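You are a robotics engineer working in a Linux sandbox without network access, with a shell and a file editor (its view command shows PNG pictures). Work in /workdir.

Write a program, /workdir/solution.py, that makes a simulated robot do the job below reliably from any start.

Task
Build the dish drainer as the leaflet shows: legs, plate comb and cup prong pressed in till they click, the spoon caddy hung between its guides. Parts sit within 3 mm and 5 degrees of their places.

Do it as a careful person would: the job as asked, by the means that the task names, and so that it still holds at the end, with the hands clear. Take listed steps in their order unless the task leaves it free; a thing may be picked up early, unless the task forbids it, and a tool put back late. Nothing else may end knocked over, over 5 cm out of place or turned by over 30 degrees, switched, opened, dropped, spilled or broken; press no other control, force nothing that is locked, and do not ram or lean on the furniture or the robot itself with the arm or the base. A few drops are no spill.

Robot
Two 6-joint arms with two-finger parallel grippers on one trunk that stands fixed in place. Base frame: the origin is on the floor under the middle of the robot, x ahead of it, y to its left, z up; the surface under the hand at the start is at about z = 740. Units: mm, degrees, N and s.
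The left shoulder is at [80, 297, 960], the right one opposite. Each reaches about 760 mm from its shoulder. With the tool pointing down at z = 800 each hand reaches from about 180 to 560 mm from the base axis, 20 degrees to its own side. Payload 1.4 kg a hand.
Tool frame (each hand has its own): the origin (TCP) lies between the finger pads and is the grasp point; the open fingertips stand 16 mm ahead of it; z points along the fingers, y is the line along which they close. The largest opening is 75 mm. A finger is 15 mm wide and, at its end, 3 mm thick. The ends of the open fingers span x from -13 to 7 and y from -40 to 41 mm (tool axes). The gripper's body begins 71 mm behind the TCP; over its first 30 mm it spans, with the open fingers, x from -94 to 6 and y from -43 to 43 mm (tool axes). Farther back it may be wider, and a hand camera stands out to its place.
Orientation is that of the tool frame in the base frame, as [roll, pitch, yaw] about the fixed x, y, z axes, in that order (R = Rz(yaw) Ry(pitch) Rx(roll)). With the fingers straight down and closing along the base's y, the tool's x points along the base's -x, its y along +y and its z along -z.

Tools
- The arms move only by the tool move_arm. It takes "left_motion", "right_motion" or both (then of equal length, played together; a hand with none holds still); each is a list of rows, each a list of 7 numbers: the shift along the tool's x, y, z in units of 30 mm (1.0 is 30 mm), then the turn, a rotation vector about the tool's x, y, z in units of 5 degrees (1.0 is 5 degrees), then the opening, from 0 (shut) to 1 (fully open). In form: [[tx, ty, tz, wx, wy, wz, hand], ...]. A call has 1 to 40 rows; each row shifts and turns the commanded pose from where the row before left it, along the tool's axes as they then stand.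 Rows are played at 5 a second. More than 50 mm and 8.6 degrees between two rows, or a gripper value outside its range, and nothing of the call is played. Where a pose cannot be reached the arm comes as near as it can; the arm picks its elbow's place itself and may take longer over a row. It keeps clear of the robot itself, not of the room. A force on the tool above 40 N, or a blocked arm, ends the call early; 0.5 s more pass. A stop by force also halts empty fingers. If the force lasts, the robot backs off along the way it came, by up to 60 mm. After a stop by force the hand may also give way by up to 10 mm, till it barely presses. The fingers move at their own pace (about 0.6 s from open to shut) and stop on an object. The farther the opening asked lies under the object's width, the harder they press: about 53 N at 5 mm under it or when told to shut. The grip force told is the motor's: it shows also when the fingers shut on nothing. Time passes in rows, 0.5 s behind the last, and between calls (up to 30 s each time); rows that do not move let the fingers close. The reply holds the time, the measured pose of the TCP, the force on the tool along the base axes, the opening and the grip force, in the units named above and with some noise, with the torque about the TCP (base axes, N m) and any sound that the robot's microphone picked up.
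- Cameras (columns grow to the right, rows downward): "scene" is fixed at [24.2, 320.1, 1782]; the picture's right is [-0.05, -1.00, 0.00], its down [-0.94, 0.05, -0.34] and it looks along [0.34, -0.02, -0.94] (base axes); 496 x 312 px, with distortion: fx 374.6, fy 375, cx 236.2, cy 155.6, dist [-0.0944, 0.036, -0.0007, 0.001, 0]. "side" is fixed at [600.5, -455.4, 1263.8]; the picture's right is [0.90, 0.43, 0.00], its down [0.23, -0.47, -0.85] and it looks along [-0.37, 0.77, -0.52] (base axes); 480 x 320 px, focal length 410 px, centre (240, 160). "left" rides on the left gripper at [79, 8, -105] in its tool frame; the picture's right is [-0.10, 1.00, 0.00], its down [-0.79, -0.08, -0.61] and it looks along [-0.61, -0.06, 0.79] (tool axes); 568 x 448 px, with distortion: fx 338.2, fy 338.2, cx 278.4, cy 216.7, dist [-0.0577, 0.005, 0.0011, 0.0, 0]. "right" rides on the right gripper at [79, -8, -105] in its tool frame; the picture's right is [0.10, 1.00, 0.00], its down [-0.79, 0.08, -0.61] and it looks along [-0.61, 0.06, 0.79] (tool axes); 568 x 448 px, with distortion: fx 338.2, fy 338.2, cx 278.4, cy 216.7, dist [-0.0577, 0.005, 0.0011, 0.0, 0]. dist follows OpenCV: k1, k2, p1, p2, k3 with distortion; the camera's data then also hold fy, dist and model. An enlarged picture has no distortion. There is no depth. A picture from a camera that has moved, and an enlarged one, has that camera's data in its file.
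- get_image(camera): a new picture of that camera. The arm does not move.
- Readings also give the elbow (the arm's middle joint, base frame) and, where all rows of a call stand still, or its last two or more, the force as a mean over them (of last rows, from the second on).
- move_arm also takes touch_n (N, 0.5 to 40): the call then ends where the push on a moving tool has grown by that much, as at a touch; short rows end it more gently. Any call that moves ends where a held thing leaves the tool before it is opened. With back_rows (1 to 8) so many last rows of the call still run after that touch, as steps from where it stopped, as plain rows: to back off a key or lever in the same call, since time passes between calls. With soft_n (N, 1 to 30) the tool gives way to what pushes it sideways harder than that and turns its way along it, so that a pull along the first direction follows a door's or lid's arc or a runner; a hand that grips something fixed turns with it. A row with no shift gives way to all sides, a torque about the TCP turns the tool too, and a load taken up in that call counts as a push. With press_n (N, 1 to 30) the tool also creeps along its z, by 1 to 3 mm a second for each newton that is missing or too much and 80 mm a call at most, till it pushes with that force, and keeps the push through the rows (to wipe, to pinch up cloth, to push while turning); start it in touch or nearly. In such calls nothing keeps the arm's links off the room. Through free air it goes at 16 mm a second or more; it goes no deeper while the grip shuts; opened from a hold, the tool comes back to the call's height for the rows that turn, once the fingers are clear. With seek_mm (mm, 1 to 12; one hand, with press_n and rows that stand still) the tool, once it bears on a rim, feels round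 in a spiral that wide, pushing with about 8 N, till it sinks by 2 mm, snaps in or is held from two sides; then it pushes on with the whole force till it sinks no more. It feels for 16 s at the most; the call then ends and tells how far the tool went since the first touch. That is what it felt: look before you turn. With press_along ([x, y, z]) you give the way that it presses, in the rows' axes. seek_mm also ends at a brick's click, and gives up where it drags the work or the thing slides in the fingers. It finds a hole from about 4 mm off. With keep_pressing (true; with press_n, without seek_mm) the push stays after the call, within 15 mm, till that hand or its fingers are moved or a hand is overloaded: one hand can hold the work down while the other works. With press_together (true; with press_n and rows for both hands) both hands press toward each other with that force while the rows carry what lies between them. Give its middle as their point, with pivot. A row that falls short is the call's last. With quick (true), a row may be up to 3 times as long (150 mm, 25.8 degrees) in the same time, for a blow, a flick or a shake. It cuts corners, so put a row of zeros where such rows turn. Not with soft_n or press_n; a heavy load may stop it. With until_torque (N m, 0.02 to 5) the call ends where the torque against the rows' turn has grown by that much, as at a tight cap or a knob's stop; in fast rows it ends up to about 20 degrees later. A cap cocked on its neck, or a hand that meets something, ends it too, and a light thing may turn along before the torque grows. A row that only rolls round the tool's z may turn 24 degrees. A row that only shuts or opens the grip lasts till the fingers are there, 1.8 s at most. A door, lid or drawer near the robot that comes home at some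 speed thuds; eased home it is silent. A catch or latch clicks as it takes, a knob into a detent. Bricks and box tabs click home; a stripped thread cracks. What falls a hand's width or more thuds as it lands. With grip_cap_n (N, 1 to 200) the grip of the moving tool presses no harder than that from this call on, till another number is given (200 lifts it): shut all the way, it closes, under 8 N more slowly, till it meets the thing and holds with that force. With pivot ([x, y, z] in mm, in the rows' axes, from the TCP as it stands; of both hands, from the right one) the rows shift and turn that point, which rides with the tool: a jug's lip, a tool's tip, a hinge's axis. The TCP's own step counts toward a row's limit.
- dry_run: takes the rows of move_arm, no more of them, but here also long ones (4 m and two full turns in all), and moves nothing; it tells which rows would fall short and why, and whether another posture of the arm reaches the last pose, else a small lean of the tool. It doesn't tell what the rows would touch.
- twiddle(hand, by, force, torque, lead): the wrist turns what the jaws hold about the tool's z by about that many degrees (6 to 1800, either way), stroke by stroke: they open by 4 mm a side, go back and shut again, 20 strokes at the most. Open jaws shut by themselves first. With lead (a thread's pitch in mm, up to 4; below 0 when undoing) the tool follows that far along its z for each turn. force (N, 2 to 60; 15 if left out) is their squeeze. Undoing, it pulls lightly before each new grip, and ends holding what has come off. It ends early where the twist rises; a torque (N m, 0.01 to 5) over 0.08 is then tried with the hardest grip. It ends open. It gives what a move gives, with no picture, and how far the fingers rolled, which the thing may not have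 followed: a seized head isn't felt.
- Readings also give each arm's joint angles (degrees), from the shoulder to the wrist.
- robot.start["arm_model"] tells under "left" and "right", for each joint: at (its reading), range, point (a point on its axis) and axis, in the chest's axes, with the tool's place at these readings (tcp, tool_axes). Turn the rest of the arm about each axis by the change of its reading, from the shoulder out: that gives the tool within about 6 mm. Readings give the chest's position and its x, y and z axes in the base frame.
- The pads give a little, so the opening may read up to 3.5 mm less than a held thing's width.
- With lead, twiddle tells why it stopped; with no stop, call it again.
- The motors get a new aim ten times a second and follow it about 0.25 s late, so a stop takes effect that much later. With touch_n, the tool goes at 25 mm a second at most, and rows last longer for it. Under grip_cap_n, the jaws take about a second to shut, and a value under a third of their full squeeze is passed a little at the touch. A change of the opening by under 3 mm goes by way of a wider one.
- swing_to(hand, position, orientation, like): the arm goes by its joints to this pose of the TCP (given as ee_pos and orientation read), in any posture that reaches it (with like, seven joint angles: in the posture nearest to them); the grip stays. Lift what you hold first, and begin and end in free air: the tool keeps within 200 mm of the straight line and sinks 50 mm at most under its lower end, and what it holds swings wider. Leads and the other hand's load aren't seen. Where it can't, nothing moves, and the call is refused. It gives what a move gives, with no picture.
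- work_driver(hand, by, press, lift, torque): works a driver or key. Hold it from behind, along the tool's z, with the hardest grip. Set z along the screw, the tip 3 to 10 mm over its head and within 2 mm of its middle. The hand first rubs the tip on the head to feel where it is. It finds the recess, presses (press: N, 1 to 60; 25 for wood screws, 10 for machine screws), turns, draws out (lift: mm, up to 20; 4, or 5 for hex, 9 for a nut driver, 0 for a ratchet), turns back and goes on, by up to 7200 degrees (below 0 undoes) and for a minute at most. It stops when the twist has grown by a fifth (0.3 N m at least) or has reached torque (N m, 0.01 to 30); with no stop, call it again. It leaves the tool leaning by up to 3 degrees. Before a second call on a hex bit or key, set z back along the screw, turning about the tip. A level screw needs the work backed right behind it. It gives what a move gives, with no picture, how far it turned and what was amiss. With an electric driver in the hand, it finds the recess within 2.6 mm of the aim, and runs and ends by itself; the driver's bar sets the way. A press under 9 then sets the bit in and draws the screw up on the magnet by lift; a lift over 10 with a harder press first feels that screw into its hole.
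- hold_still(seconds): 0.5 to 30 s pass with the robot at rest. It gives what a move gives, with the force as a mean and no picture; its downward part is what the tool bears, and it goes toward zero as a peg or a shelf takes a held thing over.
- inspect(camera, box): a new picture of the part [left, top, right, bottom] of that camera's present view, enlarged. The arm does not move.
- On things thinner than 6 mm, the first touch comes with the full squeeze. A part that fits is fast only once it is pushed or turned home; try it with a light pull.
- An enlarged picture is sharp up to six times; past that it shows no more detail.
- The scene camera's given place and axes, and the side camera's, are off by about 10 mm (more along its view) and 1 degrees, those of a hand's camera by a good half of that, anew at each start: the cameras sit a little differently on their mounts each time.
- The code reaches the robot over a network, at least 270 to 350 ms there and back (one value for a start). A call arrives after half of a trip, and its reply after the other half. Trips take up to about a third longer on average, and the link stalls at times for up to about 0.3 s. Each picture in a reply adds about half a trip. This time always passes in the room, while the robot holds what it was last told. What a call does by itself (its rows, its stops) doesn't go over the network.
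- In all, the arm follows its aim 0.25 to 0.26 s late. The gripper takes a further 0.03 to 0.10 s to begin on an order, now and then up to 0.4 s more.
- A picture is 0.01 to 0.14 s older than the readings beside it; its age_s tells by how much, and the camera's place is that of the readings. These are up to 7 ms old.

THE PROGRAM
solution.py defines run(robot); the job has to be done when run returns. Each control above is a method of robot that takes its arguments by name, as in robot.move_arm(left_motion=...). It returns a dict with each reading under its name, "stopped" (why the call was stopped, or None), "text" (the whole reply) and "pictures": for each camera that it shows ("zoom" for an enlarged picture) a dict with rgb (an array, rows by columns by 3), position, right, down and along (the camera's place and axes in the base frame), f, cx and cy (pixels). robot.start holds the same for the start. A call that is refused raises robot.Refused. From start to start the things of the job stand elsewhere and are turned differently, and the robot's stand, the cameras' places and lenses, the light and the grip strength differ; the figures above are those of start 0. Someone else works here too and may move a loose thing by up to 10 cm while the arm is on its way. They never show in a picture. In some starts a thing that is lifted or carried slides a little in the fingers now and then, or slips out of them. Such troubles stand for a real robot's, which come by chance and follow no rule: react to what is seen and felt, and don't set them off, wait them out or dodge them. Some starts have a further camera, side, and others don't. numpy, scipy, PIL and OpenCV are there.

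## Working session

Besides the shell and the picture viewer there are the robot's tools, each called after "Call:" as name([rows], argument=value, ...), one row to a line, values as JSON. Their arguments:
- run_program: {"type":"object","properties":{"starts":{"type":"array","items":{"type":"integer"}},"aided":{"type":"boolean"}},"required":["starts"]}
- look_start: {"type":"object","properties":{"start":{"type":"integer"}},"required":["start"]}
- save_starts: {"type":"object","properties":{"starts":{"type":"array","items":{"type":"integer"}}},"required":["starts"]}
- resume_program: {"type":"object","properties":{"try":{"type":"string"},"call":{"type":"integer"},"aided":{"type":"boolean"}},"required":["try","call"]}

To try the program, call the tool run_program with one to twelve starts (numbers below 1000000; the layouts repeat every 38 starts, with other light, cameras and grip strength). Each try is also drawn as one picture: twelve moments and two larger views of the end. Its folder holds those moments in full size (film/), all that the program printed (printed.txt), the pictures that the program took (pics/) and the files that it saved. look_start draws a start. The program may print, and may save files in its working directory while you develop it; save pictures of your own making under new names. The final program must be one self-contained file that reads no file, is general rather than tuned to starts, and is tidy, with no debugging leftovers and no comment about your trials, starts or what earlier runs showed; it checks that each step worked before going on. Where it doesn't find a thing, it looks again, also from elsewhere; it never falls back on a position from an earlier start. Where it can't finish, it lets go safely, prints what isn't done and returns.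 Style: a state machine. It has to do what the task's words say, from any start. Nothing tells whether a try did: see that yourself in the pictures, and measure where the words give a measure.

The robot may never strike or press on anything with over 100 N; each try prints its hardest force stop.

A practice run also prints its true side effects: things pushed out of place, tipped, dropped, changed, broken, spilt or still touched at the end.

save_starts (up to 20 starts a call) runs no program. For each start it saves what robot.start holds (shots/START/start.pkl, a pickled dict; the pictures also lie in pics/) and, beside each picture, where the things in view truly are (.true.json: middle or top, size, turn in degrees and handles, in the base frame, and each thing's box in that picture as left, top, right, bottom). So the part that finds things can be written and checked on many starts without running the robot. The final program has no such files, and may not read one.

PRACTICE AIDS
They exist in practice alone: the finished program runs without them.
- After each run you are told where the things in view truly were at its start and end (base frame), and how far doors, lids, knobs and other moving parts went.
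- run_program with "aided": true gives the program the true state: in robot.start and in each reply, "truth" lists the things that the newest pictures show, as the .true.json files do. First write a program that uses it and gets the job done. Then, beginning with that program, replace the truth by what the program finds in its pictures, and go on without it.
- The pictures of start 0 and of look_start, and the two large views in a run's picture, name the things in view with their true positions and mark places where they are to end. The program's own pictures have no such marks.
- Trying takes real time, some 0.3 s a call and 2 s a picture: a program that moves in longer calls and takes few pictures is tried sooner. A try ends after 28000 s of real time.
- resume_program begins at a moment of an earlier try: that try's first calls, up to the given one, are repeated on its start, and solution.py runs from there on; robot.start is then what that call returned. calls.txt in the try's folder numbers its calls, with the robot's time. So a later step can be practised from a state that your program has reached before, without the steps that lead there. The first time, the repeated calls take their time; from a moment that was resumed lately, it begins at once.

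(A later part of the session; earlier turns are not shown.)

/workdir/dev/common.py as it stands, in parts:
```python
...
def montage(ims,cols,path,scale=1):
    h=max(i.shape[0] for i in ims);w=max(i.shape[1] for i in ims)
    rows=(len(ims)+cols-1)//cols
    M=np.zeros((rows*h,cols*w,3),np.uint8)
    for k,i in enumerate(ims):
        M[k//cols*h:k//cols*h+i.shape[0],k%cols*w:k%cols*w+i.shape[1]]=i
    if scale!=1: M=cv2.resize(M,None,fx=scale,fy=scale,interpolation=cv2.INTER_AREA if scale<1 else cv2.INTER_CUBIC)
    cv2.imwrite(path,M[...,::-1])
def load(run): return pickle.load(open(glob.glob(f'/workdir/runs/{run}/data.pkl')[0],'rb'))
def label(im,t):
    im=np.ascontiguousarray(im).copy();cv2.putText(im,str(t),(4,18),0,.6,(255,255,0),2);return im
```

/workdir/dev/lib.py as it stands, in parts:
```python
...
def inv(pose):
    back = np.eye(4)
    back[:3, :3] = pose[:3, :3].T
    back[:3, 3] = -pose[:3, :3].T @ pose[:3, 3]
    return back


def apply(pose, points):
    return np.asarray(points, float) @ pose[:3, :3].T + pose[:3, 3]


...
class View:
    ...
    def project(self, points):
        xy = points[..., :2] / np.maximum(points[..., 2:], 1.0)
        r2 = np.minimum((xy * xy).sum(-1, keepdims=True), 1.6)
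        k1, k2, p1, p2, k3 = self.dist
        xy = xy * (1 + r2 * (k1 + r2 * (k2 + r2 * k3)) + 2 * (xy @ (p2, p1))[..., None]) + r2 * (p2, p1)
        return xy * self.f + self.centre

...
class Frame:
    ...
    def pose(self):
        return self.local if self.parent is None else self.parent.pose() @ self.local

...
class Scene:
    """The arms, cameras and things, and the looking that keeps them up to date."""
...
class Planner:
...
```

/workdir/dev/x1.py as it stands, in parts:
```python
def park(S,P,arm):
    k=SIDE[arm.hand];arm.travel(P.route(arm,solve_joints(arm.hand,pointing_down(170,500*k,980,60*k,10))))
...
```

```bash
cd /workdir; cat dev/x1.py dev/dbg.py dev/build.py dev/common.py dev/mo.py
```

```text
def park(S,P,arm):
    k=SIDE[arm.hand];arm.travel(P.route(arm,solve_joints(arm.hand,pointing_down(170,500*k,980,60*k,10))))
def from_truth(S,robot):
    tr={}
    for t in robot.start['truth']+robot.get_image(camera='scene')['truth']+robot.get_image(camera='side')['truth']: tr[t['name'],tuple(t['centre'])]=t
    for t in tr.values():
        n=t['name'].split()[-1];th=next(x for x in S.things if x.name==n and not x.found)
        th.put(None,shift(*t['centre'][:2],t['foot_top_z'][0])@rot(2,t['yaw'])@shift(y=-4*(n=='caddy')),3,.3 if n in('pan','tray','basket') else 1,.1 if n!='leg' else 1,1)
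    if not S.leaflet.found: S.leaflet.put(None,shift(S.pan.pose()[0,3]+275,S.pan.pose()[1,3],740)@rot(2,-90),1,1,1,1)
def view_pose(arm,target,heading,dist,lean):
    d=target-arm_base(arm.hand);h=np.degrees(np.arctan2(d[1],d[0]))+heading
    for l in range(lean,60,5):
        T=pointing_down(*target,h,l);C=T@arm.camera.local
        T=shift(*(target-C[:3,3]-dist*(C[:3,2]-.25*C[:3,1])))@T;q=arm.joints_for(T)
        if np.isfinite(strain(q)) and T[2,3]>880: return q
def calibrate(S,P,arm,targets):
    for i,(th,heading,dist,lean,op) in enumerate(targets):
        q=view_pose(arm,th.centre(),heading,dist,lean)
        if q is None: LOG('no view');continue
        arm.opening=op;arm.travel(P.route(arm,q));v=View(S.picture(arm.hand))
        if i<3: LOG('fingers',S.see_fingers(arm,v),S.last[0].score,to_move(arm.camera.local))
        for t in [th]+[t for t in S.things if t is not th and t.name!='leaflet']: S.observe(arm.camera,v,t)
    LOG(arm.errors[:9])

def pick(S,P,arm,part,g):
    T=lambda h:shift(z=h)@part.pose()@g.pose
    ctx=[part]+[t for t in (S.tray,S.pan) if t is not part]
    arm.opening=g.opening;arm.travel(P.route(arm,arm.joints_for(T(HOVER))));S.look(arm.camera,ctx)
    arm.line_to(T(40));S.look(arm.camera,ctx);LOG('pick err',to_move(inv(T(40))@arm.pose()))
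    arm.line_to(T(0));S.look(arm.camera,ctx);LOG('pick err',to_move(inv(T(0))@arm.pose()))
    arm.set_opening(0,6);LOG('width',arm.width,arm.force,to_move(inv(T(0))@arm.pose()))
    part.ride_on(arm,2,1,2,2);arm.held=part
    arm.line_to(shift(z=HOVER)@arm.pose());S.look(arm.camera,[part]);LOG('in hand',to_move(part.local@g.pose),arm.force,arm.width,arm.lag)
def insert(S,P,arm,part,sup,seat,depth,forces):
    s2=P.seat_for_held(arm,sup,seat)
    if s2 is None: LOG('no seat')
    else: seat=s2
    T=lambda h:shift(z=h)@sup.pose()@seat@inv(part.local)
    err=lambda:to_move(inv(sup.pose()@seat)@part.pose())
    ctx=[sup,part]+([l for l in S.legs if l.parent is S.pan] if part is S.basket else [])
    def rep(t): LOG(t,err(),'F',arm.force,'lag',arm.lag,'w',arm.width)
    arm.travel(P.route(arm,arm.joints_for(T(HOVER))));S.look(arm.camera,ctx);trim=arm.trim
    arm.line_to(T(depth+25))
    if part is S.basket:
        for i in range(3): arm.settle(T(depth+25));rep('settled')
    S.look(arm.camera,ctx);rep('seen')
    for h in (12,6,2):
        arm.line_to(T(depth+h),.2);rep('near');S.look(arm.camera,ctx);rep('seen')
    arm.line_to(T(depth-6),.2);rep('down');S.look(arm.camera,ctx);rep('seen')
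    for i in range(3):
        if err()[2]<depth-3:break
        arm.play(arm.joints_for(T(depth-8))+arm.trim+arm.SHAKE*(1+.3*i));rep('shaken');S.look(arm.camera,ctx);rep('seen')
    if err()[2]<depth-1:
        arm.sounds=''
        for F in forces:
            q=arm.joints_for(T(max(err()[2]-3,0)))+arm.bend_for((arm if part in(S.basket,S.caddy) else part).pose()[:3,3],(0,0,-F))
            a=arm.aim();arm.play([a+(q-a)*s+arm.trim for s in(.33,.67,1,1,1)]);rep('push %d'%F)
            if arm.sounds: break
        S.look(arm.camera,ctx);rep('seen')
        arm.travel([arm.joints_for(T(err()[2]))],.7);rep('eased')
    arm.trim=trim
    arm.set_opening(min(arm.width+16,75));arm.held=None;part.ride_on(sup,1,1,2,1);S.pan.loosen(1,0,0,.5)
    arm.line_to(shift(z=HOVER)@arm.pose());S.look(arm.camera,ctx);rep('left');part.fitted=True
    print(part.name,err(),arm.sounds)
def run(robot):
    S=Scene(robot);P=Planner(S);L,R=S.arms
    for a in (R,L): park(S,P,a)
    from_truth(S,robot)
    calibrate(S,P,R,[(S.tray,0,350,0,20),(S.tray,50,330,5,75),(S.tray,-50,330,15,45),(S.pan,0,380,20,45)]);park(S,P,R)
    calibrate(S,P,L,[(S.basket,0,350,0,20),(S.pan,50,330,5,75),(S.pan,-50,330,15,45),(S.tray,0,380,20,45)])
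    last=[L];todo=list(S.legs)
    def do(c,part,depth,forces):
        if c is None: print('no plan',part.name);return
        LOG('PLAN',part.name,c.arm.hand,c.cost,180-tilt_of(c.grasp.pose),c.grasp.pose[:3,3],c.grasp.width)
        if c.arm is not last[0]: park(S,P,last[0])
        last[0]=c.arm;pick(S,P,c.arm,part,c.grasp);insert(S,P,c.arm,part,c.support,c.seat,depth,forces)
    FF=(4,8,12,15,18,21)
    for seat in sorted(SOCKETS,key=lambda s:-(S.pan.pose()@s)[0,3]):
        cs=[(P.direct(l,[(S.pan,seat)]),l) for l in todo];c,leg=min([c for c in cs if c[0]],key=lambda c:c[0].cost);todo.remove(leg)
        do(c,leg,14,FF)
    seats=[BASKET_SEAT@rot(2,a) for a in(0,180)]
    do(P.direct(S.basket,[(S.pan,s) for s in seats]),S.basket,12,(2,5))
    for part,d,f in ((S.comb,9,FF),(S.prong,9,FF),(S.caddy,18,(2,))):
        do(P.direct(part,[(S.basket,BASKET_PLACES[part.name])]),part,d,f)
    park(S,P,last[0])
# ---- development wrapper: records calls, draws fits
import pickle as _pk, os as _os, time as _time, traceback as _tb
np.set_printoptions(precision=1, suppress=True, linewidth=200)
class Rec:
    def __init__(s, robot):
        s._r=robot; s.start=robot.start; s.Refused=robot.Refused; s.log=[]
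    def __getattr__(s, name):
        f=getattr(s._r,name)
        def g(**k):
            try: r=f(**k)
            except s.Refused as e: s.log.append((name,k,str(e))); LOG('REFUSED',name,e); raise
            s.log.append((name,k,r))
            if 'pictures' not in r or not r['pictures']:
                x={a:b for a,b in r.items() if not a.startswith(('left','right','chest','stopped in','stops so')) and a not in('text','time','pictures','truth') and b}
                if x: LOG('  extra',x)
            return r
        return g
_REC=None; _LOG=[]; _OV={}
def LOG(*a): _LOG.append('[%d] '%len(_REC.log)+' '.join(str(round(x,2) if isinstance(x,float) else x) for x in a))
def _draw(S,camera,view,shape,pose,ok,bl,name):
    n=len(_REC.log)
    if _OV.get('n')!=n: _OV.update(n=n,im=cv2.resize(view.rgb,None,fx=2,fy=2,interpolation=cv2.INTER_CUBIC))
    im=_OV['im'];m=Match(view,shape,pose,bl)
    for q in ((m.pixels[m.weight>.1]+.5)*2-.5).round().astype(int): im[q[1],q[0]]=im[q[1],q[0]+1]=(0,0,255) if ok else (255,0,0)
    cv2.imwrite('ov_%03d.jpg'%n,im[...,::-1],[1,88])
_obs=Scene.observe
def _observe(S,camera,view,thing,*a,**k):
    before=inv(camera.pose())@thing.pose();S.last=None;fits=[];f0=S.fit
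    def fit(*a,**k):
        f=f0(*a,**k);fits.append(f);return f
    S.fit=fit
    try: r=_obs(S,camera,view,thing,*a,**k)
    finally: del S.fit
    if r is not None:
        now=inv(camera.pose())@thing.pose()
        LOG('   see',camera.name,thing.name,'ok' if r else 'NO',' '.join('%.2f/%d'%(f.score,f.amount) for f in fits if f),to_move(inv(before)@now))
        _draw(S,camera,view,thing.shape,now,r,S.blockers(camera,thing),thing.name)
    return r
Scene.observe=_observe
_run=run
def run(robot):
    global _REC
    _REC=Rec(robot);t=_time.time();c=_time.process_time()
    try: _run(_REC)
    except Exception: print(_tb.format_exc()); LOG(_tb.format_exc())
    finally:
        open('log.txt','w').write('\n'.join(_LOG)+'\n')
        if not _os.environ.get('REPLAY'): _pk.dump(dict(start=robot.start,log=_REC.log),open('rec.pkl','wb'))
        print('calls',len(_REC.log),'wall %.0f cpu %.0f'%(_time.time()-t,_time.process_time()-c))
"""python dev/build.py [extra files...]  -> solution.py ; lib only -> dev/lib.py"""
import glob,sys
parts=sorted(glob.glob('/workdir/src/[a-z]_*.py'))
text='\n\n\n'.join(open(p).read().rstrip('\n') for p in parts)+'\n'
open('/workdir/dev/lib.py','w').write(text)
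if sys.argv[1:]!=['lib']:
    for e in sys.argv[1:]: text+='\n\n'+open('/workdir/dev/'+e).read()
    open('/workdir/solution.py','w').write(text)
import json,pickle,glob,os,numpy as np,cv2
def truth(s):
    out={}
    for f in sorted(glob.glob(f'/workdir/shots/{s}/pics/*.true.json')):
        for t in json.load(open(f))['things']:
            out[(t['name'],tuple(t['centre']))]=t
    return list(out.values())
def start(s): return pickle.load(open(f'/workdir/shots/{s}/start.pkl','rb'))
def montage(ims,cols,path,scale=1):
    h=max(i.shape[0] for i in ims);w=max(i.shape[1] for i in ims)
    rows=(len(ims)+cols-1)//cols
    M=np.zeros((rows*h,cols*w,3),np.uint8)
    for k,i in enumerate(ims):
        M[k//cols*h:k//cols*h+i.shape[0],k%cols*w:k%cols*w+i.shape[1]]=i
    if scale!=1: M=cv2.resize(M,None,fx=scale,fy=scale,interpolation=cv2.INTER_AREA if scale<1 else cv2.INTER_CUBIC)
    cv2.imwrite(path,M[...,::-1])
def load(run): return pickle.load(open(glob.glob(f'/workdir/runs/{run}/data.pkl')[0],'rb'))
def label(im,t):
    im=np.ascontiguousarray(im).copy();cv2.putText(im,str(t),(4,18),0,.6,(255,255,0),2);return im
"""mo.py run cols scale n1 n2 ... [crop=x0,y0,x1,y1]  -> /tmp/m.jpg"""
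import sys
from common import *
run,cols,sc=sys.argv[1],int(sys.argv[2]),float(sys.argv[3]);a=sys.argv[4:];c=None
if a[-1].startswith('crop'): c=list(map(int,a.pop()[5:].split(',')))
d=run if run.startswith('/') else glob.glob(f'/workdir/runs/{run}')[0]
ims=[]
for n in a:
    im=cv2.imread(f'{d}/ov_{int(n):03d}.jpg')[...,::-1]
    if c: im=im[c[1]:c[3],c[0]:c[2]]
    ims.append(label(cv2.resize(im,None,fx=sc,fy=sc,interpolation=cv2.INTER_AREA),n))
montage(ims,cols,'/tmp/m.jpg')
```

View /workdir/start0/pics/000_scene.png

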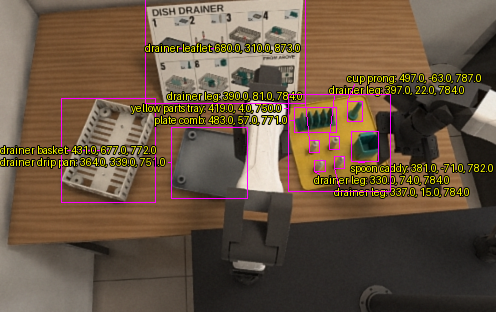

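```bash
cd /workdir; ls runs; ls runs/007_start0 runs/007_start0/pics; ls shots/0 shots/0/pics; cat shots/0/pics/*scene.true.json | head -c 1500; cat dev/xp.py; df -h /workdir
```

```text
002_start1
004_start0
005_start0
006_start11
006_start16
007_start0
007_start33
007_start36
008_start11
009_start11
010_start11
011_start11
011_start16
011_start23
012_start24
013_start24
runs/007_start0:
calls.txt
data.pkl
film
film.png
grip.pkl
pics
printed.txt
solution.py

runs/007_start0/pics:
000_left.json
000_left.png
000_right.json
000_right.png
000_scene.json
000_scene.png
000_side.json
000_side.png
007_scene.json
007_scene.png
008_zoom.json
008_zoom.png
009_zoom.json
009_zoom.png
010_zoom.json
010_zoom.png
011_zoom.json
011_zoom.png
012_zoom.json
012_zoom.png
013_zoom.json
013_zoom.png
014_zoom.json
014_zoom.png
015_zoom.json
015_zoom.png
016_zoom.json
016_zoom.png
017_zoom.json
017_zoom.png
019_zoom.json
019_zoom.png
020_zoom.json
020_zoom.png
021_zoom.json
021_zoom.png
022_zoom.json
022_zoom.png
023_zoom.json
023_zoom.png
024_side.json
024_side.png
025_zoom.json
025_zoom.png
026_zoom.json
026_zoom.png
027_zoom.json
027_zoom.png
028_zoom.json
028_zoom.png
030_zoom.json
030_zoom.png
031_zoom.json
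031_zoom.png
032_zoom.json
032_zoom.png
033_zoom.json
033_zoom.png
034_zoom.json
034_zoom.png
035_zoom.json
035_zoom.png
036_zoom.json
036_zoom.png
037_zoom.json
037_zoom.png
038_zoom.json
038_zoom.png
039_zoom.json
039_zoom.png
041_zoom.json
041_zoom.png
046_left.json
046_left.png
047_zoom.json
047_zoom.png
049_left.json
049_left.png
050_zoom.json
050_zoom.png
053_left.json
053_left.png
054_zoom.json
054_zoom.png
056_left.json
056_left.png
057_zoom.json
057_zoom.png
060_right.json
060_right.png
061_zoom.json
061_zoom.png
063_right.json
063_right.png
064_zoom.json
064_zoom.png
067_right.json
067_right.png
068_zoom.json
068_zoom.png
070_right.json
070_right.png
071_zoom.json
071_zoom.png
076_right.json
076_right.png
077_zoom.json
077_zoom.png
081_right.json
081_right.png
082_zoom.json
082_zoom.png
086_right.json
086_right.png
087_zoom.json
087_zoom.png
090_right.json
090_right.png
091_zoom.json
091_zoom.png
095_right.json
095_right.png
096_zoom.json
096_zoom.png
100_right.json
100_right.png
101_zoom.json
101_zoom.png
shots/0:
pics
start.pkl

shots/0/pics:
000_left.json
000_left.png
000_left.true.json
000_right.json
000_right.png
000_right.true.json
000_scene.json
000_scene.png
000_scene.true.json
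000_side.json
000_side.png
000_side.true.json
{"time_s": 0.0, "things": [{"name": "drainer drip pan", "centre": [364.0, 339.0, 751.0], "size": [285.0, 195.0, 22.0], "yaw": -105.0, "tilt": 0, "foot_top_z": [740.0, 762.0], "box": [171, 127, 247, 198]}, {"name": "drainer basket", "centre": [431.0, 677.0, 772.0], "size": [270.0, 180.0, 64.0], "yaw": 161.0, "tilt": 0, "foot_top_z": [740.0, 804.0], "box": [61, 98, 155, 202]}, {"name": "spoon caddy", "centre": [381.0, -71.0, 782.0], "size": [56.0, 58.0, 75.0], "yaw": -84.0, "tilt": 0, "foot_top_z": [744.0, 819.0], "box": [351, 131, 378, 161]}, {"name": "drainer leg", "centre": [330.0, 74.0, 784.0], "size": [19.0, 19.0, 77.0], "yaw": 96.0, "tilt": 0, "foot_top_z": [746.0, 823.0], "box": [314, 160, 325, 171]}, {"name": "drainer leg", "centre": [337.0, 15.0, 784.0], "size": [19.0, 19.0, 77.0], "yaw": 96.0, "tilt": 0, "foot_top_z": [746.0, 823.0], "box": [334, 156, 344, 168]}, {"name": "drainer leg", "centre": [390.0, 81.0, 784.0], "size": [19.0, 19.0, 77.0], "yaw": 96.0, "tilt": 0, "foot_top_z": [746.0, 823.0], "box": [309, 140, 319, 152]}, {"name": "drainer leg", "centre": [397.0, 22.0, 784.0], "size": [19.0, 19.0, 77.0], "yaw": 96.0, "tilt": 0, "foot_top_z": [746.0, 823.0], "box": [329, 136, 339, 149]}, {"name": "plate comb", "centre": [483.0, 57.0, 771.0], "size": [120.0, 44.0, 55.0], "yaw": -84.0, "tilt": 0, "foot_top_z": [744.0, 799.0], "box": [294, 107, 336, 132]}, {"name": "cup prong", "centre": [497.0, -63.0, 787.0], "size": [32.0, 30.0, 87.0], "yaw": 96.0, "tilt": 0, "foo"""exploration helper"""
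import pickle,numpy as np
from kin import *
np.set_printoptions(precision=1,suppress=True,linewidth=170)
class X:
    def __init__(s,robot):
        s.robot=robot;s.r=robot.start;s.log=[];s.shots=[]
        s.cmd={h:reading_pose(s.r,h) for h in SIDE};s.grip={h:1.0 if s.r[h+'_grasp_force']<5 else 0. for h in SIDE}
        s.truth=robot.start.get('truth')
    def note(s,r,**k):
        s.r=r;s.log.append(dict(r=r,cmd={h:s.cmd[h].copy() for h in SIDE},**k));return r
    def pose(s,h): return reading_pose(s.r,h)
    def q(s,h): return joints_from_reading(h,s.r[h+'_joint angles'])
    def swing(s,h,T):
        r=s.robot.swing_to(hand=h,position=T[:3,3].tolist(),orientation=Rotation.from_matrix(T[:3,:3]).as_euler('xyz',degrees=True).tolist())
        s.cmd[h]=T.copy();return s.note(r,kind='swing',hand=h)
    def path(s,h,poses,grip=None,**k):
        if grip is not None: s.grip[h]=grip
        for i in range(0,len(poses),40):
            rows=[]
            for P in poses[i:i+40]:
                v=to_vec(inv(s.cmd[h])@P);s.cmd[h]=P.copy()
                rows.append([*(v[:3]/30),*(v[3:]/5),s.grip[h]])
            r=s.note(s.robot.move_arm(**{h+'_motion':np.array(rows).tolist()},**k),kind='move',hand=h,opts=k)
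            if r['stopped']: print('STOP',r['stopped']);s.cmd[h]=s.pose(h);break
        return r
    def go(s,h,T,grip=None,mm=35,deg=7,rest=1,**k):
        v=to_vec(inv(s.cmd[h])@T);n=int(max(1,np.ceil(max(np.linalg.norm(v[:3])/mm,np.linalg.norm(v[3:])/deg))))
        return s.path(h,[blend(s.cmd[h],T,(i+1)/n) for i in range(n)]+[T]*rest,grip,**k)
    def snap(s,cam,box=None,tag=''):
        r=s.robot.get_image(camera=cam) if box is None else s.robot.inspect(camera=cam,box=[int(b) for b in box])
        p=list(r['pictures'].values())[0]
        s.shots.append(dict(cam=cam,box=box,pic=p,r={k:v for k,v in s.r.items() if k!='pictures'},cmd={h:s.cmd[h].copy() for h in SIDE},tag=tag,truth=r.get('truth'),ilog=len(s.log)))
        return p
    def zoom_at(s,cam,P,radius,tag=''):
        p=s.robot.start['pictures'][cam];H,W=p['rgb'].shape[:2]
        c=np.array([p['right'],p['down'],p['along']])@(np.array(P)-p['position']);x=c[:2]/c[2];r2=x@x
        d=p.get('dist',np.zeros(5));u=x*(1+d[0]*r2+d[1]*r2*r2)*p['f']+[p['cx'],p['cy']]
        R=radius*p['f']/c[2];b=[max(0,u[0]-R),max(0,u[1]-R),min(W,u[0]+R),min(H,u[1]+R)]
        if b[2]-b[0]<20 or b[3]-b[1]<20: return None
        return s.snap(cam,b,tag)
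    def save(s): pickle.dump(dict(log=s.log,shots=s.shots,truth=s.truth,start=s.robot.start),open('data.pkl','wb'))
Filesystem      Size  Used Avail Use% Mounted on
/dev/vda        252G  2.3G   79G   3% /
```

```bash
cd /workdir/dev; cat > x3.py <<'EOF'
def zoom(S,cam,P,radius):
    c=apply(inv(cam.pose()),P);u=cam.lens.project(c);R=radius*cam.lens.f[0]/c[2]
    b=np.r_[np.maximum(u-R,0),np.minimum(u+R,cam.lens.size)]
    if min(b[2:]-b[:2])<20: return
    S.robot.inspect(camera=cam.name,box=[int(x) for x in b])
def run(robot):
    S=Scene(robot);P=Planner(S);L,R=S.arms
    for a in (R,L): park(S,P,a)
    tr={}
    for cam in S.fixed:
        for t in robot.get_image(camera=cam.name)['truth']: tr[t['name'],tuple(t['centre'])]=t
    rng=np.random.default_rng(0)
    for cam in S.fixed:
        for t in tr.values():
            if t['name'].split()[-1] in ('pan','basket','tray'): zoom(S,cam,np.array(t['centre'])+rng.normal(0,1,3)*(15,15,0),215)
    print(len(S.fixed),len(tr))
EOF
python build.py x1.py x3.py dbg.py
```

```text
(no output)
```

Call:
run_program(starts=[38,39,40,41,42,43,44,45,46,47,48,49], aided=true)

```text
start 38: the program ran to its end; ended at 12 s after 8 calls; force stops 0; side effects: none; picture: runs/014_start38/film.png
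truly, at the start (base frame, mm): drainer drip pan middle [364.0, 339.0, 751.0], turned -105.0 degrees; drainer basket middle [432.0, 677.0, 772.0], turned 161.0 degrees; spoon caddy middle [381.0, -71.0, 782.0], turned -84.0 degrees; drainer leg middle [330.0, 74.0, 784.0], turned 96.0 degrees; drainer leg middle [337.0, 15.0, 784.0], turned 96.0 degrees; drainer leg middle [390.0, 81.0, 784.0], turned 96.0 degrees; drainer leg middle [397.0, 21.0, 784.0], turned 96.0 degrees; plate comb middle [483.0, 56.0, 771.0], turned -84.0 degrees; cup prong middle [497.0, -63.0, 787.0], turned 96.0 degrees; yellow parts tray middle [419.0, 4.0, 750.0], turned -84.0 degrees; drainer leaflet middle [680.0, 310.0, 873.0], turned -90.0 degrees
truly, at the end (base frame, mm): drainer drip pan middle [364.0, 339.0, 751.0], turned -105.0 degrees; drainer basket middle [432.0, 677.0, 772.0], turned 161.0 degrees; spoon caddy middle [381.0, -71.0, 782.0], turned -84.0 degrees; drainer leg middle [330.0, 74.0, 784.0], turned 96.0 degrees; drainer leg middle [337.0, 15.0, 784.0], turned 96.0 degrees; drainer leg middle [390.0, 81.0, 784.0], turned 96.0 degrees; drainer leg middle [397.0, 21.0, 784.0], turned 96.0 degrees; plate comb middle [483.0, 56.0, 771.0], turned -84.0 degrees; cup prong middle [497.0, -63.0, 787.0], turned 96.0 degrees
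2 9
calls 8 wall 9 cpu 1

start 39: the program ran to its end; ended at 13 s after 8 calls; force stops 0; side effects: none; picture: runs/014_start39/film.png
truly, at the start (base frame, mm): drainer drip pan middle [405.0, 130.0, 751.0], turned 7.0 degrees; drainer basket middle [396.0, 508.0, 772.0], turned 103.0 degrees; spoon caddy middle [445.0, -232.0, 782.0], turned -153.0 degrees; drainer leg middle [393.0, -91.0, 784.0], turned 92.0 degrees; drainer leg middle [395.0, -151.0, 784.0], turned 92.0 degrees; drainer leg middle [453.0, -89.0, 784.0], turned 92.0 degrees; drainer leg middle [455.0, -149.0, 784.0], turned 92.0 degrees; plate comb middle [537.0, -110.0, 771.0], turned 63.0 degrees; cup prong middle [548.0, -241.0, 787.0], turned 92.0 degrees; yellow parts tray middle [476.0, -168.0, 750.0], turned -88.0 degrees
truly, at the end (base frame, mm): drainer drip pan middle [405.0, 130.0, 751.0], turned 7.0 degrees; drainer basket middle [396.0, 508.0, 772.0], turned 103.0 degrees; spoon caddy middle [445.0, -232.0, 782.0], turned -153.0 degrees; drainer leg middle [393.0, -91.0, 784.0], turned 92.0 degrees; drainer leg middle [395.0, -151.0, 784.0], turned 92.0 degrees; drainer leg middle [453.0, -89.0, 784.0], turned 92.0 degrees; drainer leg middle [455.0, -149.0, 784.0], turned 92.0 degrees; plate comb middle [537.0, -110.0, 771.0], turned 63.0 degrees; cup prong middle [548.0, -241.0, 787.0], turned 92.0 degrees
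2 9
calls 8 wall 9 cpu 1

start 40: the program ran to its end; ended at 13 s after 8 calls; force stops 0; side effects: none; picture: runs/014_start40/film.png
truly, at the start (base frame, mm): drainer drip pan middle [465.0, 219.0, 751.0], turned 19.0 degrees; drainer basket middle [549.0, 592.0, 772.0], turned -159.0 degrees; spoon caddy middle [458.0, -234.0, 782.0], turned -96.0 degrees; drainer leg middle [440.0, -81.0, 784.0], turned 84.0 degrees; drainer leg middle [434.0, -141.0, 784.0], turned 84.0 degrees; drainer leg middle [500.0, -88.0, 784.0], turned 84.0 degrees; drainer leg middle [494.0, -147.0, 784.0], turned 84.0 degrees; plate comb middle [586.0, -132.0, 771.0], turned -96.0 degrees; cup prong middle [568.0, -235.0, 787.0], turned -151.0 degrees; yellow parts tray middle [511.0, -169.0, 750.0], turned -96.0 degrees
truly, at the end (base frame, mm): drainer drip pan middle [465.0, 219.0, 751.0], turned 19.0 degrees; drainer basket middle [549.0, 592.0, 772.0], turned -159.0 degrees; spoon caddy middle [458.0, -234.0, 782.0], turned -96.0 degrees; drainer leg middle [440.0, -81.0, 784.0], turned 84.0 degrees; drainer leg middle [434.0, -141.0, 784.0], turned 84.0 degrees; drainer leg middle [500.0, -88.0, 784.0], turned 84.0 degrees; drainer leg middle [494.0, -147.0, 784.0], turned 84.0 degrees; plate comb middle [586.0, -132.0, 771.0], turned -96.0 degrees; cup prong middle [568.0, -235.0, 787.0], turned -151.0 degrees
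2 9
calls 8 wall 8 cpu 1

start 41: the program ran to its end; ended at 12 s after 8 calls; force stops 0; side effects: none; picture: runs/014_start41/film.png
truly, at the start (base frame, mm): drainer drip pan middle [530.0, 148.0, 751.0], turned -96.0 degrees; drainer basket middle [591.0, 546.0, 772.0], turned -27.0 degrees; spoon caddy middle [521.0, -227.0, 782.0], turned -89.0 degrees; drainer leg middle [485.0, -78.0, 784.0], turned 91.0 degrees; drainer leg middle [486.0, -138.0, 784.0], turned 91.0 degrees; drainer leg middle [545.0, -77.0, 784.0], turned 91.0 degrees; drainer leg middle [546.0, -137.0, 784.0], turned 91.0 degrees; plate comb middle [635.0, -111.0, 771.0], turned -89.0 degrees; cup prong middle [637.0, -231.0, 787.0], turned 91.0 degrees; yellow parts tray middle [566.0, -157.0, 750.0], turned -89.0 degrees
truly, at the end (base frame, mm): drainer drip pan middle [530.0, 148.0, 751.0], turned -96.0 degrees; drainer basket middle [591.0, 546.0, 772.0], turned -27.0 degrees; spoon caddy middle [521.0, -227.0, 782.0], turned -89.0 degrees; drainer leg middle [485.0, -78.0, 784.0], turned 91.0 degrees; drainer leg middle [486.0, -138.0, 784.0], turned 91.0 degrees; drainer leg middle [545.0, -77.0, 784.0], turned 91.0 degrees; drainer leg middle [546.0, -137.0, 784.0], turned 91.0 degrees; plate comb middle [635.0, -111.0, 771.0], turned -89.0 degrees; cup prong middle [637.0, -231.0, 787.0], turned 91.0 degrees
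2 9
calls 8 wall 8 cpu 1

start 42: the program ran to its end; ended at 13 s after 8 calls; force stops 0; side effects: none; picture: runs/014_start42/film.png
truly, at the start (base frame, mm): drainer drip pan middle [459.0, 126.0, 751.0], turned -19.0 degrees; drainer basket middle [529.0, 464.0, 772.0], turned 161.0 degrees; spoon caddy middle [467.0, -315.0, 782.0], turned -122.0 degrees; drainer leg middle [404.0, -153.0, 784.0], turned 100.0 degrees; drainer leg middle [414.0, -212.0, 784.0], turned 100.0 degrees; drainer leg middle [463.0, -143.0, 784.0], turned 100.0 degrees; drainer leg middle [473.0, -202.0, 784.0], turned 100.0 degrees; plate comb middle [558.0, -162.0, 771.0], turned -80.0 degrees; cup prong middle [578.0, -280.0, 787.0], turned 100.0 degrees; yellow parts tray middle [497.0, -218.0, 750.0], turned -80.0 degrees
truly, at the end (base frame, mm): drainer drip pan middle [459.0, 126.0, 751.0], turned -19.0 degrees; drainer basket middle [529.0, 464.0, 772.0], turned 161.0 degrees; spoon caddy middle [467.0, -315.0, 782.0], turned -122.0 degrees; drainer leg middle [404.0, -153.0, 784.0], turned 100.0 degrees; drainer leg middle [414.0, -212.0, 784.0], turned 100.0 degrees; drainer leg middle [463.0, -143.0, 784.0], turned 100.0 degrees; drainer leg middle [473.0, -202.0, 784.0], turned 100.0 degrees; plate comb middle [558.0, -162.0, 771.0], turned -80.0 degrees; cup prong middle [578.0, -280.0, 787.0], turned 100.0 degrees
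2 9
calls 8 wall 8 cpu 1

start 43: the program ran to its end; ended at 11 s after 8 calls; force stops 0; side effects: none; picture: runs/014_start43/film.png
truly, at the start (base frame, mm): drainer drip pan middle [482.0, 348.0, 751.0], turned 95.0 degrees; drainer basket middle [500.0, 653.0, 772.0], turned 169.0 degrees; spoon caddy middle [473.0, -92.0, 782.0], turned -93.0 degrees; drainer leg middle [446.0, 60.0, 784.0], turned 87.0 degrees; drainer leg middle [443.0, 0.0, 784.0], turned 87.0 degrees; drainer leg middle [505.0, 57.0, 784.0], turned 87.0 degrees; drainer leg middle [503.0, -3.0, 784.0], turned 87.0 degrees; plate comb middle [594.0, 18.0, 771.0], turned -93.0 degrees; cup prong middle [570.0, -76.0, 787.0], turned -39.0 degrees; yellow parts tray middle [522.0, -24.0, 750.0], turned -93.0 degrees
truly, at the end (base frame, mm): drainer drip pan middle [482.0, 348.0, 751.0], turned 95.0 degrees; drainer basket middle [500.0, 653.0, 772.0], turned 169.0 degrees; spoon caddy middle [473.0, -92.0, 782.0], turned -93.0 degrees; drainer leg middle [446.0, 60.0, 784.0], turned 87.0 degrees; drainer leg middle [443.0, 0.0, 784.0], turned 87.0 degrees; drainer leg middle [505.0, 57.0, 784.0], turned 87.0 degrees; drainer leg middle [503.0, -3.0, 784.0], turned 87.0 degrees; plate comb middle [594.0, 18.0, 771.0], turned -93.0 degrees; cup prong middle [570.0, -76.0, 787.0], turned -39.0 degrees
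2 9
calls 8 wall 7 cpu 1

start 44: the program ran to its end; ended at 13 s after 8 calls; force stops 0; side effects: none; picture: runs/014_start44/film.png
truly, at the start (base frame, mm): drainer drip pan middle [442.0, 344.0, 751.0], turned -91.0 degrees; drainer basket middle [451.0, 712.0, 772.0], turned -54.0 degrees; spoon caddy middle [411.0, -116.0, 782.0], turned -82.0 degrees; drainer leg middle [356.0, 28.0, 784.0], turned 98.0 degrees; drainer leg middle [365.0, -32.0, 784.0], turned 98.0 degrees; drainer leg middle [416.0, 36.0, 784.0], turned 98.0 degrees; drainer leg middle [424.0, -23.0, 784.0], turned 98.0 degrees; plate comb middle [510.0, 14.0, 771.0], turned -82.0 degrees; cup prong middle [511.0, -108.0, 787.0], turned 76.0 degrees; yellow parts tray middle [447.0, -40.0, 750.0], turned -82.0 degrees
truly, at the end (base frame, mm): drainer drip pan middle [442.0, 344.0, 751.0], turned -91.0 degrees; drainer basket middle [451.0, 712.0, 772.0], turned -54.0 degrees; spoon caddy middle [411.0, -116.0, 782.0], turned -82.0 degrees; drainer leg middle [356.0, 28.0, 784.0], turned 98.0 degrees; drainer leg middle [365.0, -32.0, 784.0], turned 98.0 degrees; drainer leg middle [416.0, 36.0, 784.0], turned 98.0 degrees; drainer leg middle [424.0, -23.0, 784.0], turned 98.0 degrees; plate comb middle [510.0, 14.0, 771.0], turned -82.0 degrees; cup prong middle [511.0, -108.0, 787.0], turned 76.0 degrees
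2 9
calls 8 wall 8 cpu 1

start 45: the program ran to its end; ended at 13 s after 8 calls; force stops 0; side effects: none; picture: runs/014_start45/film.png
truly, at the start (base frame, mm): drainer drip pan middle [439.0, 301.0, 751.0], turned -18.0 degrees; drainer basket middle [429.0, 605.0, 772.0], turned 158.0 degrees; spoon caddy middle [417.0, -69.0, 782.0], turned -89.0 degrees; drainer leg middle [380.0, 80.0, 784.0], turned 91.0 degrees; drainer leg middle [381.0, 20.0, 784.0], turned 91.0 degrees; drainer leg middle [440.0, 82.0, 784.0], turned 91.0 degrees; drainer leg middle [441.0, 22.0, 784.0], turned 91.0 degrees; plate comb middle [530.0, 49.0, 771.0], turned -89.0 degrees; cup prong middle [533.0, -71.0, 787.0], turned 91.0 degrees; yellow parts tray middle [461.0, 2.0, 750.0], turned -89.0 degrees; drainer leaflet middle [728.0, 302.0, 873.0], turned -89.0 degrees
truly, at the end (base frame, mm): drainer drip pan middle [439.0, 301.0, 751.0], turned -18.0 degrees; drainer basket middle [429.0, 605.0, 772.0], turned 158.0 degrees; spoon caddy middle [417.0, -69.0, 782.0], turned -89.0 degrees; drainer leg middle [380.0, 80.0, 784.0], turned 91.0 degrees; drainer leg middle [381.0, 20.0, 784.0], turned 91.0 degrees; drainer leg middle [440.0, 82.0, 784.0], turned 91.0 degrees; drainer leg middle [441.0, 22.0, 784.0], turned 91.0 degrees; plate comb middle [530.0, 49.0, 771.0], turned -89.0 degrees; cup prong middle [533.0, -71.0, 787.0], turned 91.0 degrees
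2 9
calls 8 wall 8 cpu 1

start 46: the program ran to its end; ended at 12 s after 8 calls; force stops 0; side effects: none; picture: runs/014_start46/film.png
truly, at the start (base frame, mm): drainer drip pan middle [489.0, 192.0, 751.0], turned -88.0 degrees; drainer basket middle [493.0, 551.0, 772.0], turned -112.0 degrees; spoon caddy middle [480.0, -248.0, 782.0], turned -87.0 degrees; drainer leg middle [437.0, -100.0, 784.0], turned 93.0 degrees; drainer leg middle [441.0, -160.0, 784.0], turned 93.0 degrees; drainer leg middle [497.0, -97.0, 784.0], turned 93.0 degrees; drainer leg middle [501.0, -156.0, 784.0], turned 93.0 degrees; plate comb middle [589.0, -126.0, 771.0], turned -87.0 degrees; cup prong middle [578.0, -243.0, 787.0], turned 18.0 degrees; yellow parts tray middle [522.0, -175.0, 750.0], turned -87.0 degrees
truly, at the end (base frame, mm): drainer drip pan middle [489.0, 192.0, 751.0], turned -88.0 degrees; drainer basket middle [493.0, 551.0, 772.0], turned -112.0 degrees; spoon caddy middle [480.0, -248.0, 782.0], turned -87.0 degrees; drainer leg middle [437.0, -100.0, 784.0], turned 93.0 degrees; drainer leg middle [441.0, -160.0, 784.0], turned 93.0 degrees; drainer leg middle [497.0, -97.0, 784.0], turned 93.0 degrees; drainer leg middle [501.0, -156.0, 784.0], turned 93.0 degrees; plate comb middle [589.0, -126.0, 771.0], turned -87.0 degrees; cup prong middle [578.0, -243.0, 787.0], turned 18.0 degrees
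2 9
calls 8 wall 8 cpu 1

start 47: the program ran to its end; ended at 13 s after 8 calls; force stops 0; side effects: none; picture: runs/014_start47/film.png
truly, at the start (base frame, mm): drainer drip pan middle [544.0, 108.0, 751.0], turned -172.0 degrees; drainer basket middle [551.0, 493.0, 772.0], turned -76.0 degrees; spoon caddy middle [498.0, -284.0, 782.0], turned -93.0 degrees; drainer leg middle [471.0, -133.0, 784.0], turned 87.0 degrees; drainer leg middle [468.0, -193.0, 784.0], turned 87.0 degrees; drainer leg middle [531.0, -136.0, 784.0], turned 87.0 degrees; drainer leg middle [528.0, -196.0, 784.0], turned 87.0 degrees; plate comb middle [619.0, -175.0, 771.0], turned -93.0 degrees; cup prong middle [623.0, -287.0, 787.0], turned -110.0 degrees; yellow parts tray middle [547.0, -217.0, 750.0], turned -93.0 degrees
truly, at the end (base frame, mm): drainer drip pan middle [544.0, 108.0, 751.0], turned -172.0 degrees; drainer basket middle [551.0, 493.0, 772.0], turned -76.0 degrees; spoon caddy middle [498.0, -284.0, 782.0], turned -93.0 degrees; drainer leg middle [471.0, -133.0, 784.0], turned 87.0 degrees; drainer leg middle [468.0, -193.0, 784.0], turned 87.0 degrees; drainer leg middle [531.0, -136.0, 784.0], turned 87.0 degrees; drainer leg middle [528.0, -196.0, 784.0], turned 87.0 degrees; plate comb middle [619.0, -175.0, 771.0], turned -93.0 degrees; cup prong middle [623.0, -287.0, 787.0], turned -110.0 degrees
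2 9
calls 8 wall 9 cpu 1

start 48: the program ran to its end; ended at 11 s after 8 calls; force stops 0; side effects: none; picture: runs/014_start48/film.png
truly, at the start (base frame, mm): drainer drip pan middle [529.0, 318.0, 751.0], turned -173.0 degrees; drainer basket middle [517.0, 689.0, 772.0], turned -2.0 degrees; spoon caddy middle [506.0, -74.0, 782.0], turned -82.0 degrees; drainer leg middle [451.0, 70.0, 784.0], turned 98.0 degrees; drainer leg middle [459.0, 10.0, 784.0], turned 98.0 degrees; drainer leg middle [511.0, 78.0, 784.0], turned 98.0 degrees; drainer leg middle [519.0, 18.0, 784.0], turned 98.0 degrees; plate comb middle [616.0, 64.0, 771.0], turned -55.0 degrees; cup prong middle [621.0, -63.0, 787.0], turned 98.0 degrees; yellow parts tray middle [541.0, 1.0, 750.0], turned -82.0 degrees
truly, at the end (base frame, mm): drainer drip pan middle [529.0, 318.0, 751.0], turned -173.0 degrees; drainer basket middle [517.0, 689.0, 772.0], turned -2.0 degrees; spoon caddy middle [506.0, -74.0, 782.0], turned -82.0 degrees; drainer leg middle [451.0, 70.0, 784.0], turned 98.0 degrees; drainer leg middle [459.0, 10.0, 784.0], turned 98.0 degrees; drainer leg middle [511.0, 78.0, 784.0], turned 98.0 degrees; drainer leg middle [519.0, 18.0, 784.0], turned 98.0 degrees; plate comb middle [616.0, 64.0, 771.0], turned -55.0 degrees; cup prong middle [621.0, -63.0, 787.0], turned 98.0 degrees
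2 9
calls 8 wall 8 cpu 1

start 49: the program ran to its end; ended at 13 s after 8 calls; force stops 0; side effects: none; picture: runs/014_start49/film.png
truly, at the start (base frame, mm): drainer drip pan middle [462.0, 125.0, 751.0], turned 11.0 degrees; drainer basket middle [431.0, 432.0, 772.0], turned -147.0 degrees; spoon caddy middle [398.0, -232.0, 782.0], turned -94.0 degrees; drainer leg middle [375.0, -80.0, 784.0], turned 86.0 degrees; drainer leg middle [370.0, -139.0, 784.0], turned 86.0 degrees; drainer leg middle [434.0, -84.0, 784.0], turned 86.0 degrees; drainer leg middle [430.0, -144.0, 784.0], turned 86.0 degrees; plate comb middle [522.0, -125.0, 771.0], turned -94.0 degrees; cup prong middle [513.0, -245.0, 787.0], turned 86.0 degrees; yellow parts tray middle [449.0, -165.0, 750.0], turned -94.0 degrees
truly, at the end (base frame, mm): drainer drip pan middle [462.0, 125.0, 751.0], turned 11.0 degrees; drainer basket middle [431.0, 432.0, 772.0], turned -147.0 degrees; spoon caddy middle [398.0, -232.0, 782.0], turned -94.0 degrees; drainer leg middle [375.0, -80.0, 784.0], turned 86.0 degrees; drainer leg middle [370.0, -139.0, 784.0], turned 86.0 degrees; drainer leg middle [434.0, -84.0, 784.0], turned 86.0 degrees; drainer leg middle [430.0, -144.0, 784.0], turned 86.0 degrees; plate comb middle [522.0, -125.0, 771.0], turned -94.0 degrees; cup prong middle [513.0, -245.0, 787.0], turned 86.0 degrees
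2 9
calls 8 wall 8 cpu 1
```

```bash
cd /workdir/dev; cat > t_show.py <<'EOF'
from common import *
ims=[]
for s in range(38,50):
    d=pickle.load(open(f'/workdir/runs/014_start{s}/rec.pkl','rb'))
    ims.append(label(next(r['pictures']['scene']['rgb'] for n,k,r in d['log'] if n=='get_image'),s))
    if s==38: print([(n,k.get('camera'),k.get('box')) for n,k,r in d['log']], d['start']['pictures'].keys(), d['start'].keys())
montage(ims,3,'/tmp/m.jpg')
EOF
python t_show.py; cat /workdir/runs/014_start38/calls.txt | cut -c1-150
```

```text
[('move_arm', None, None), ('move_arm', None, None), ('get_image', 'scene', None), ('get_image', 'side', None), ('inspect', 'scene', [135, 92, 285, 242]), ('inspect', 'scene', [15, 116, 170, 272]), ('inspect', 'side', [42, 99, 235, 292]), ('inspect', 'side', [0, 73, 140, 237])] dict_keys(['scene', 'right', 'left', 'side']) dict_keys(['stopped', 'text', 'time', 'left_ee_pos', 'left_orientation', 'left_contact_force', 'left_moment', 'left_grip_width', 'left_grasp_force', 'left_joint angles', 'left_elbow', 'right_ee_pos', 'right_orientation', 'right_contact_force', 'right_moment', 'right_grip_width', 'right_grasp_force', 'right_joint angles', 'right_elbow', 'chest position', 'chest axes', 'truth', 'pictures', 'arm_model'])
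1 5.5 s move_arm
2 9.1 s move_arm
3 9.4 s get_image
4 9.8 s get_image
5 10.2 s inspect
6 10.7 s inspect
7 11.2 s inspect
8 11.6 s inspect
```

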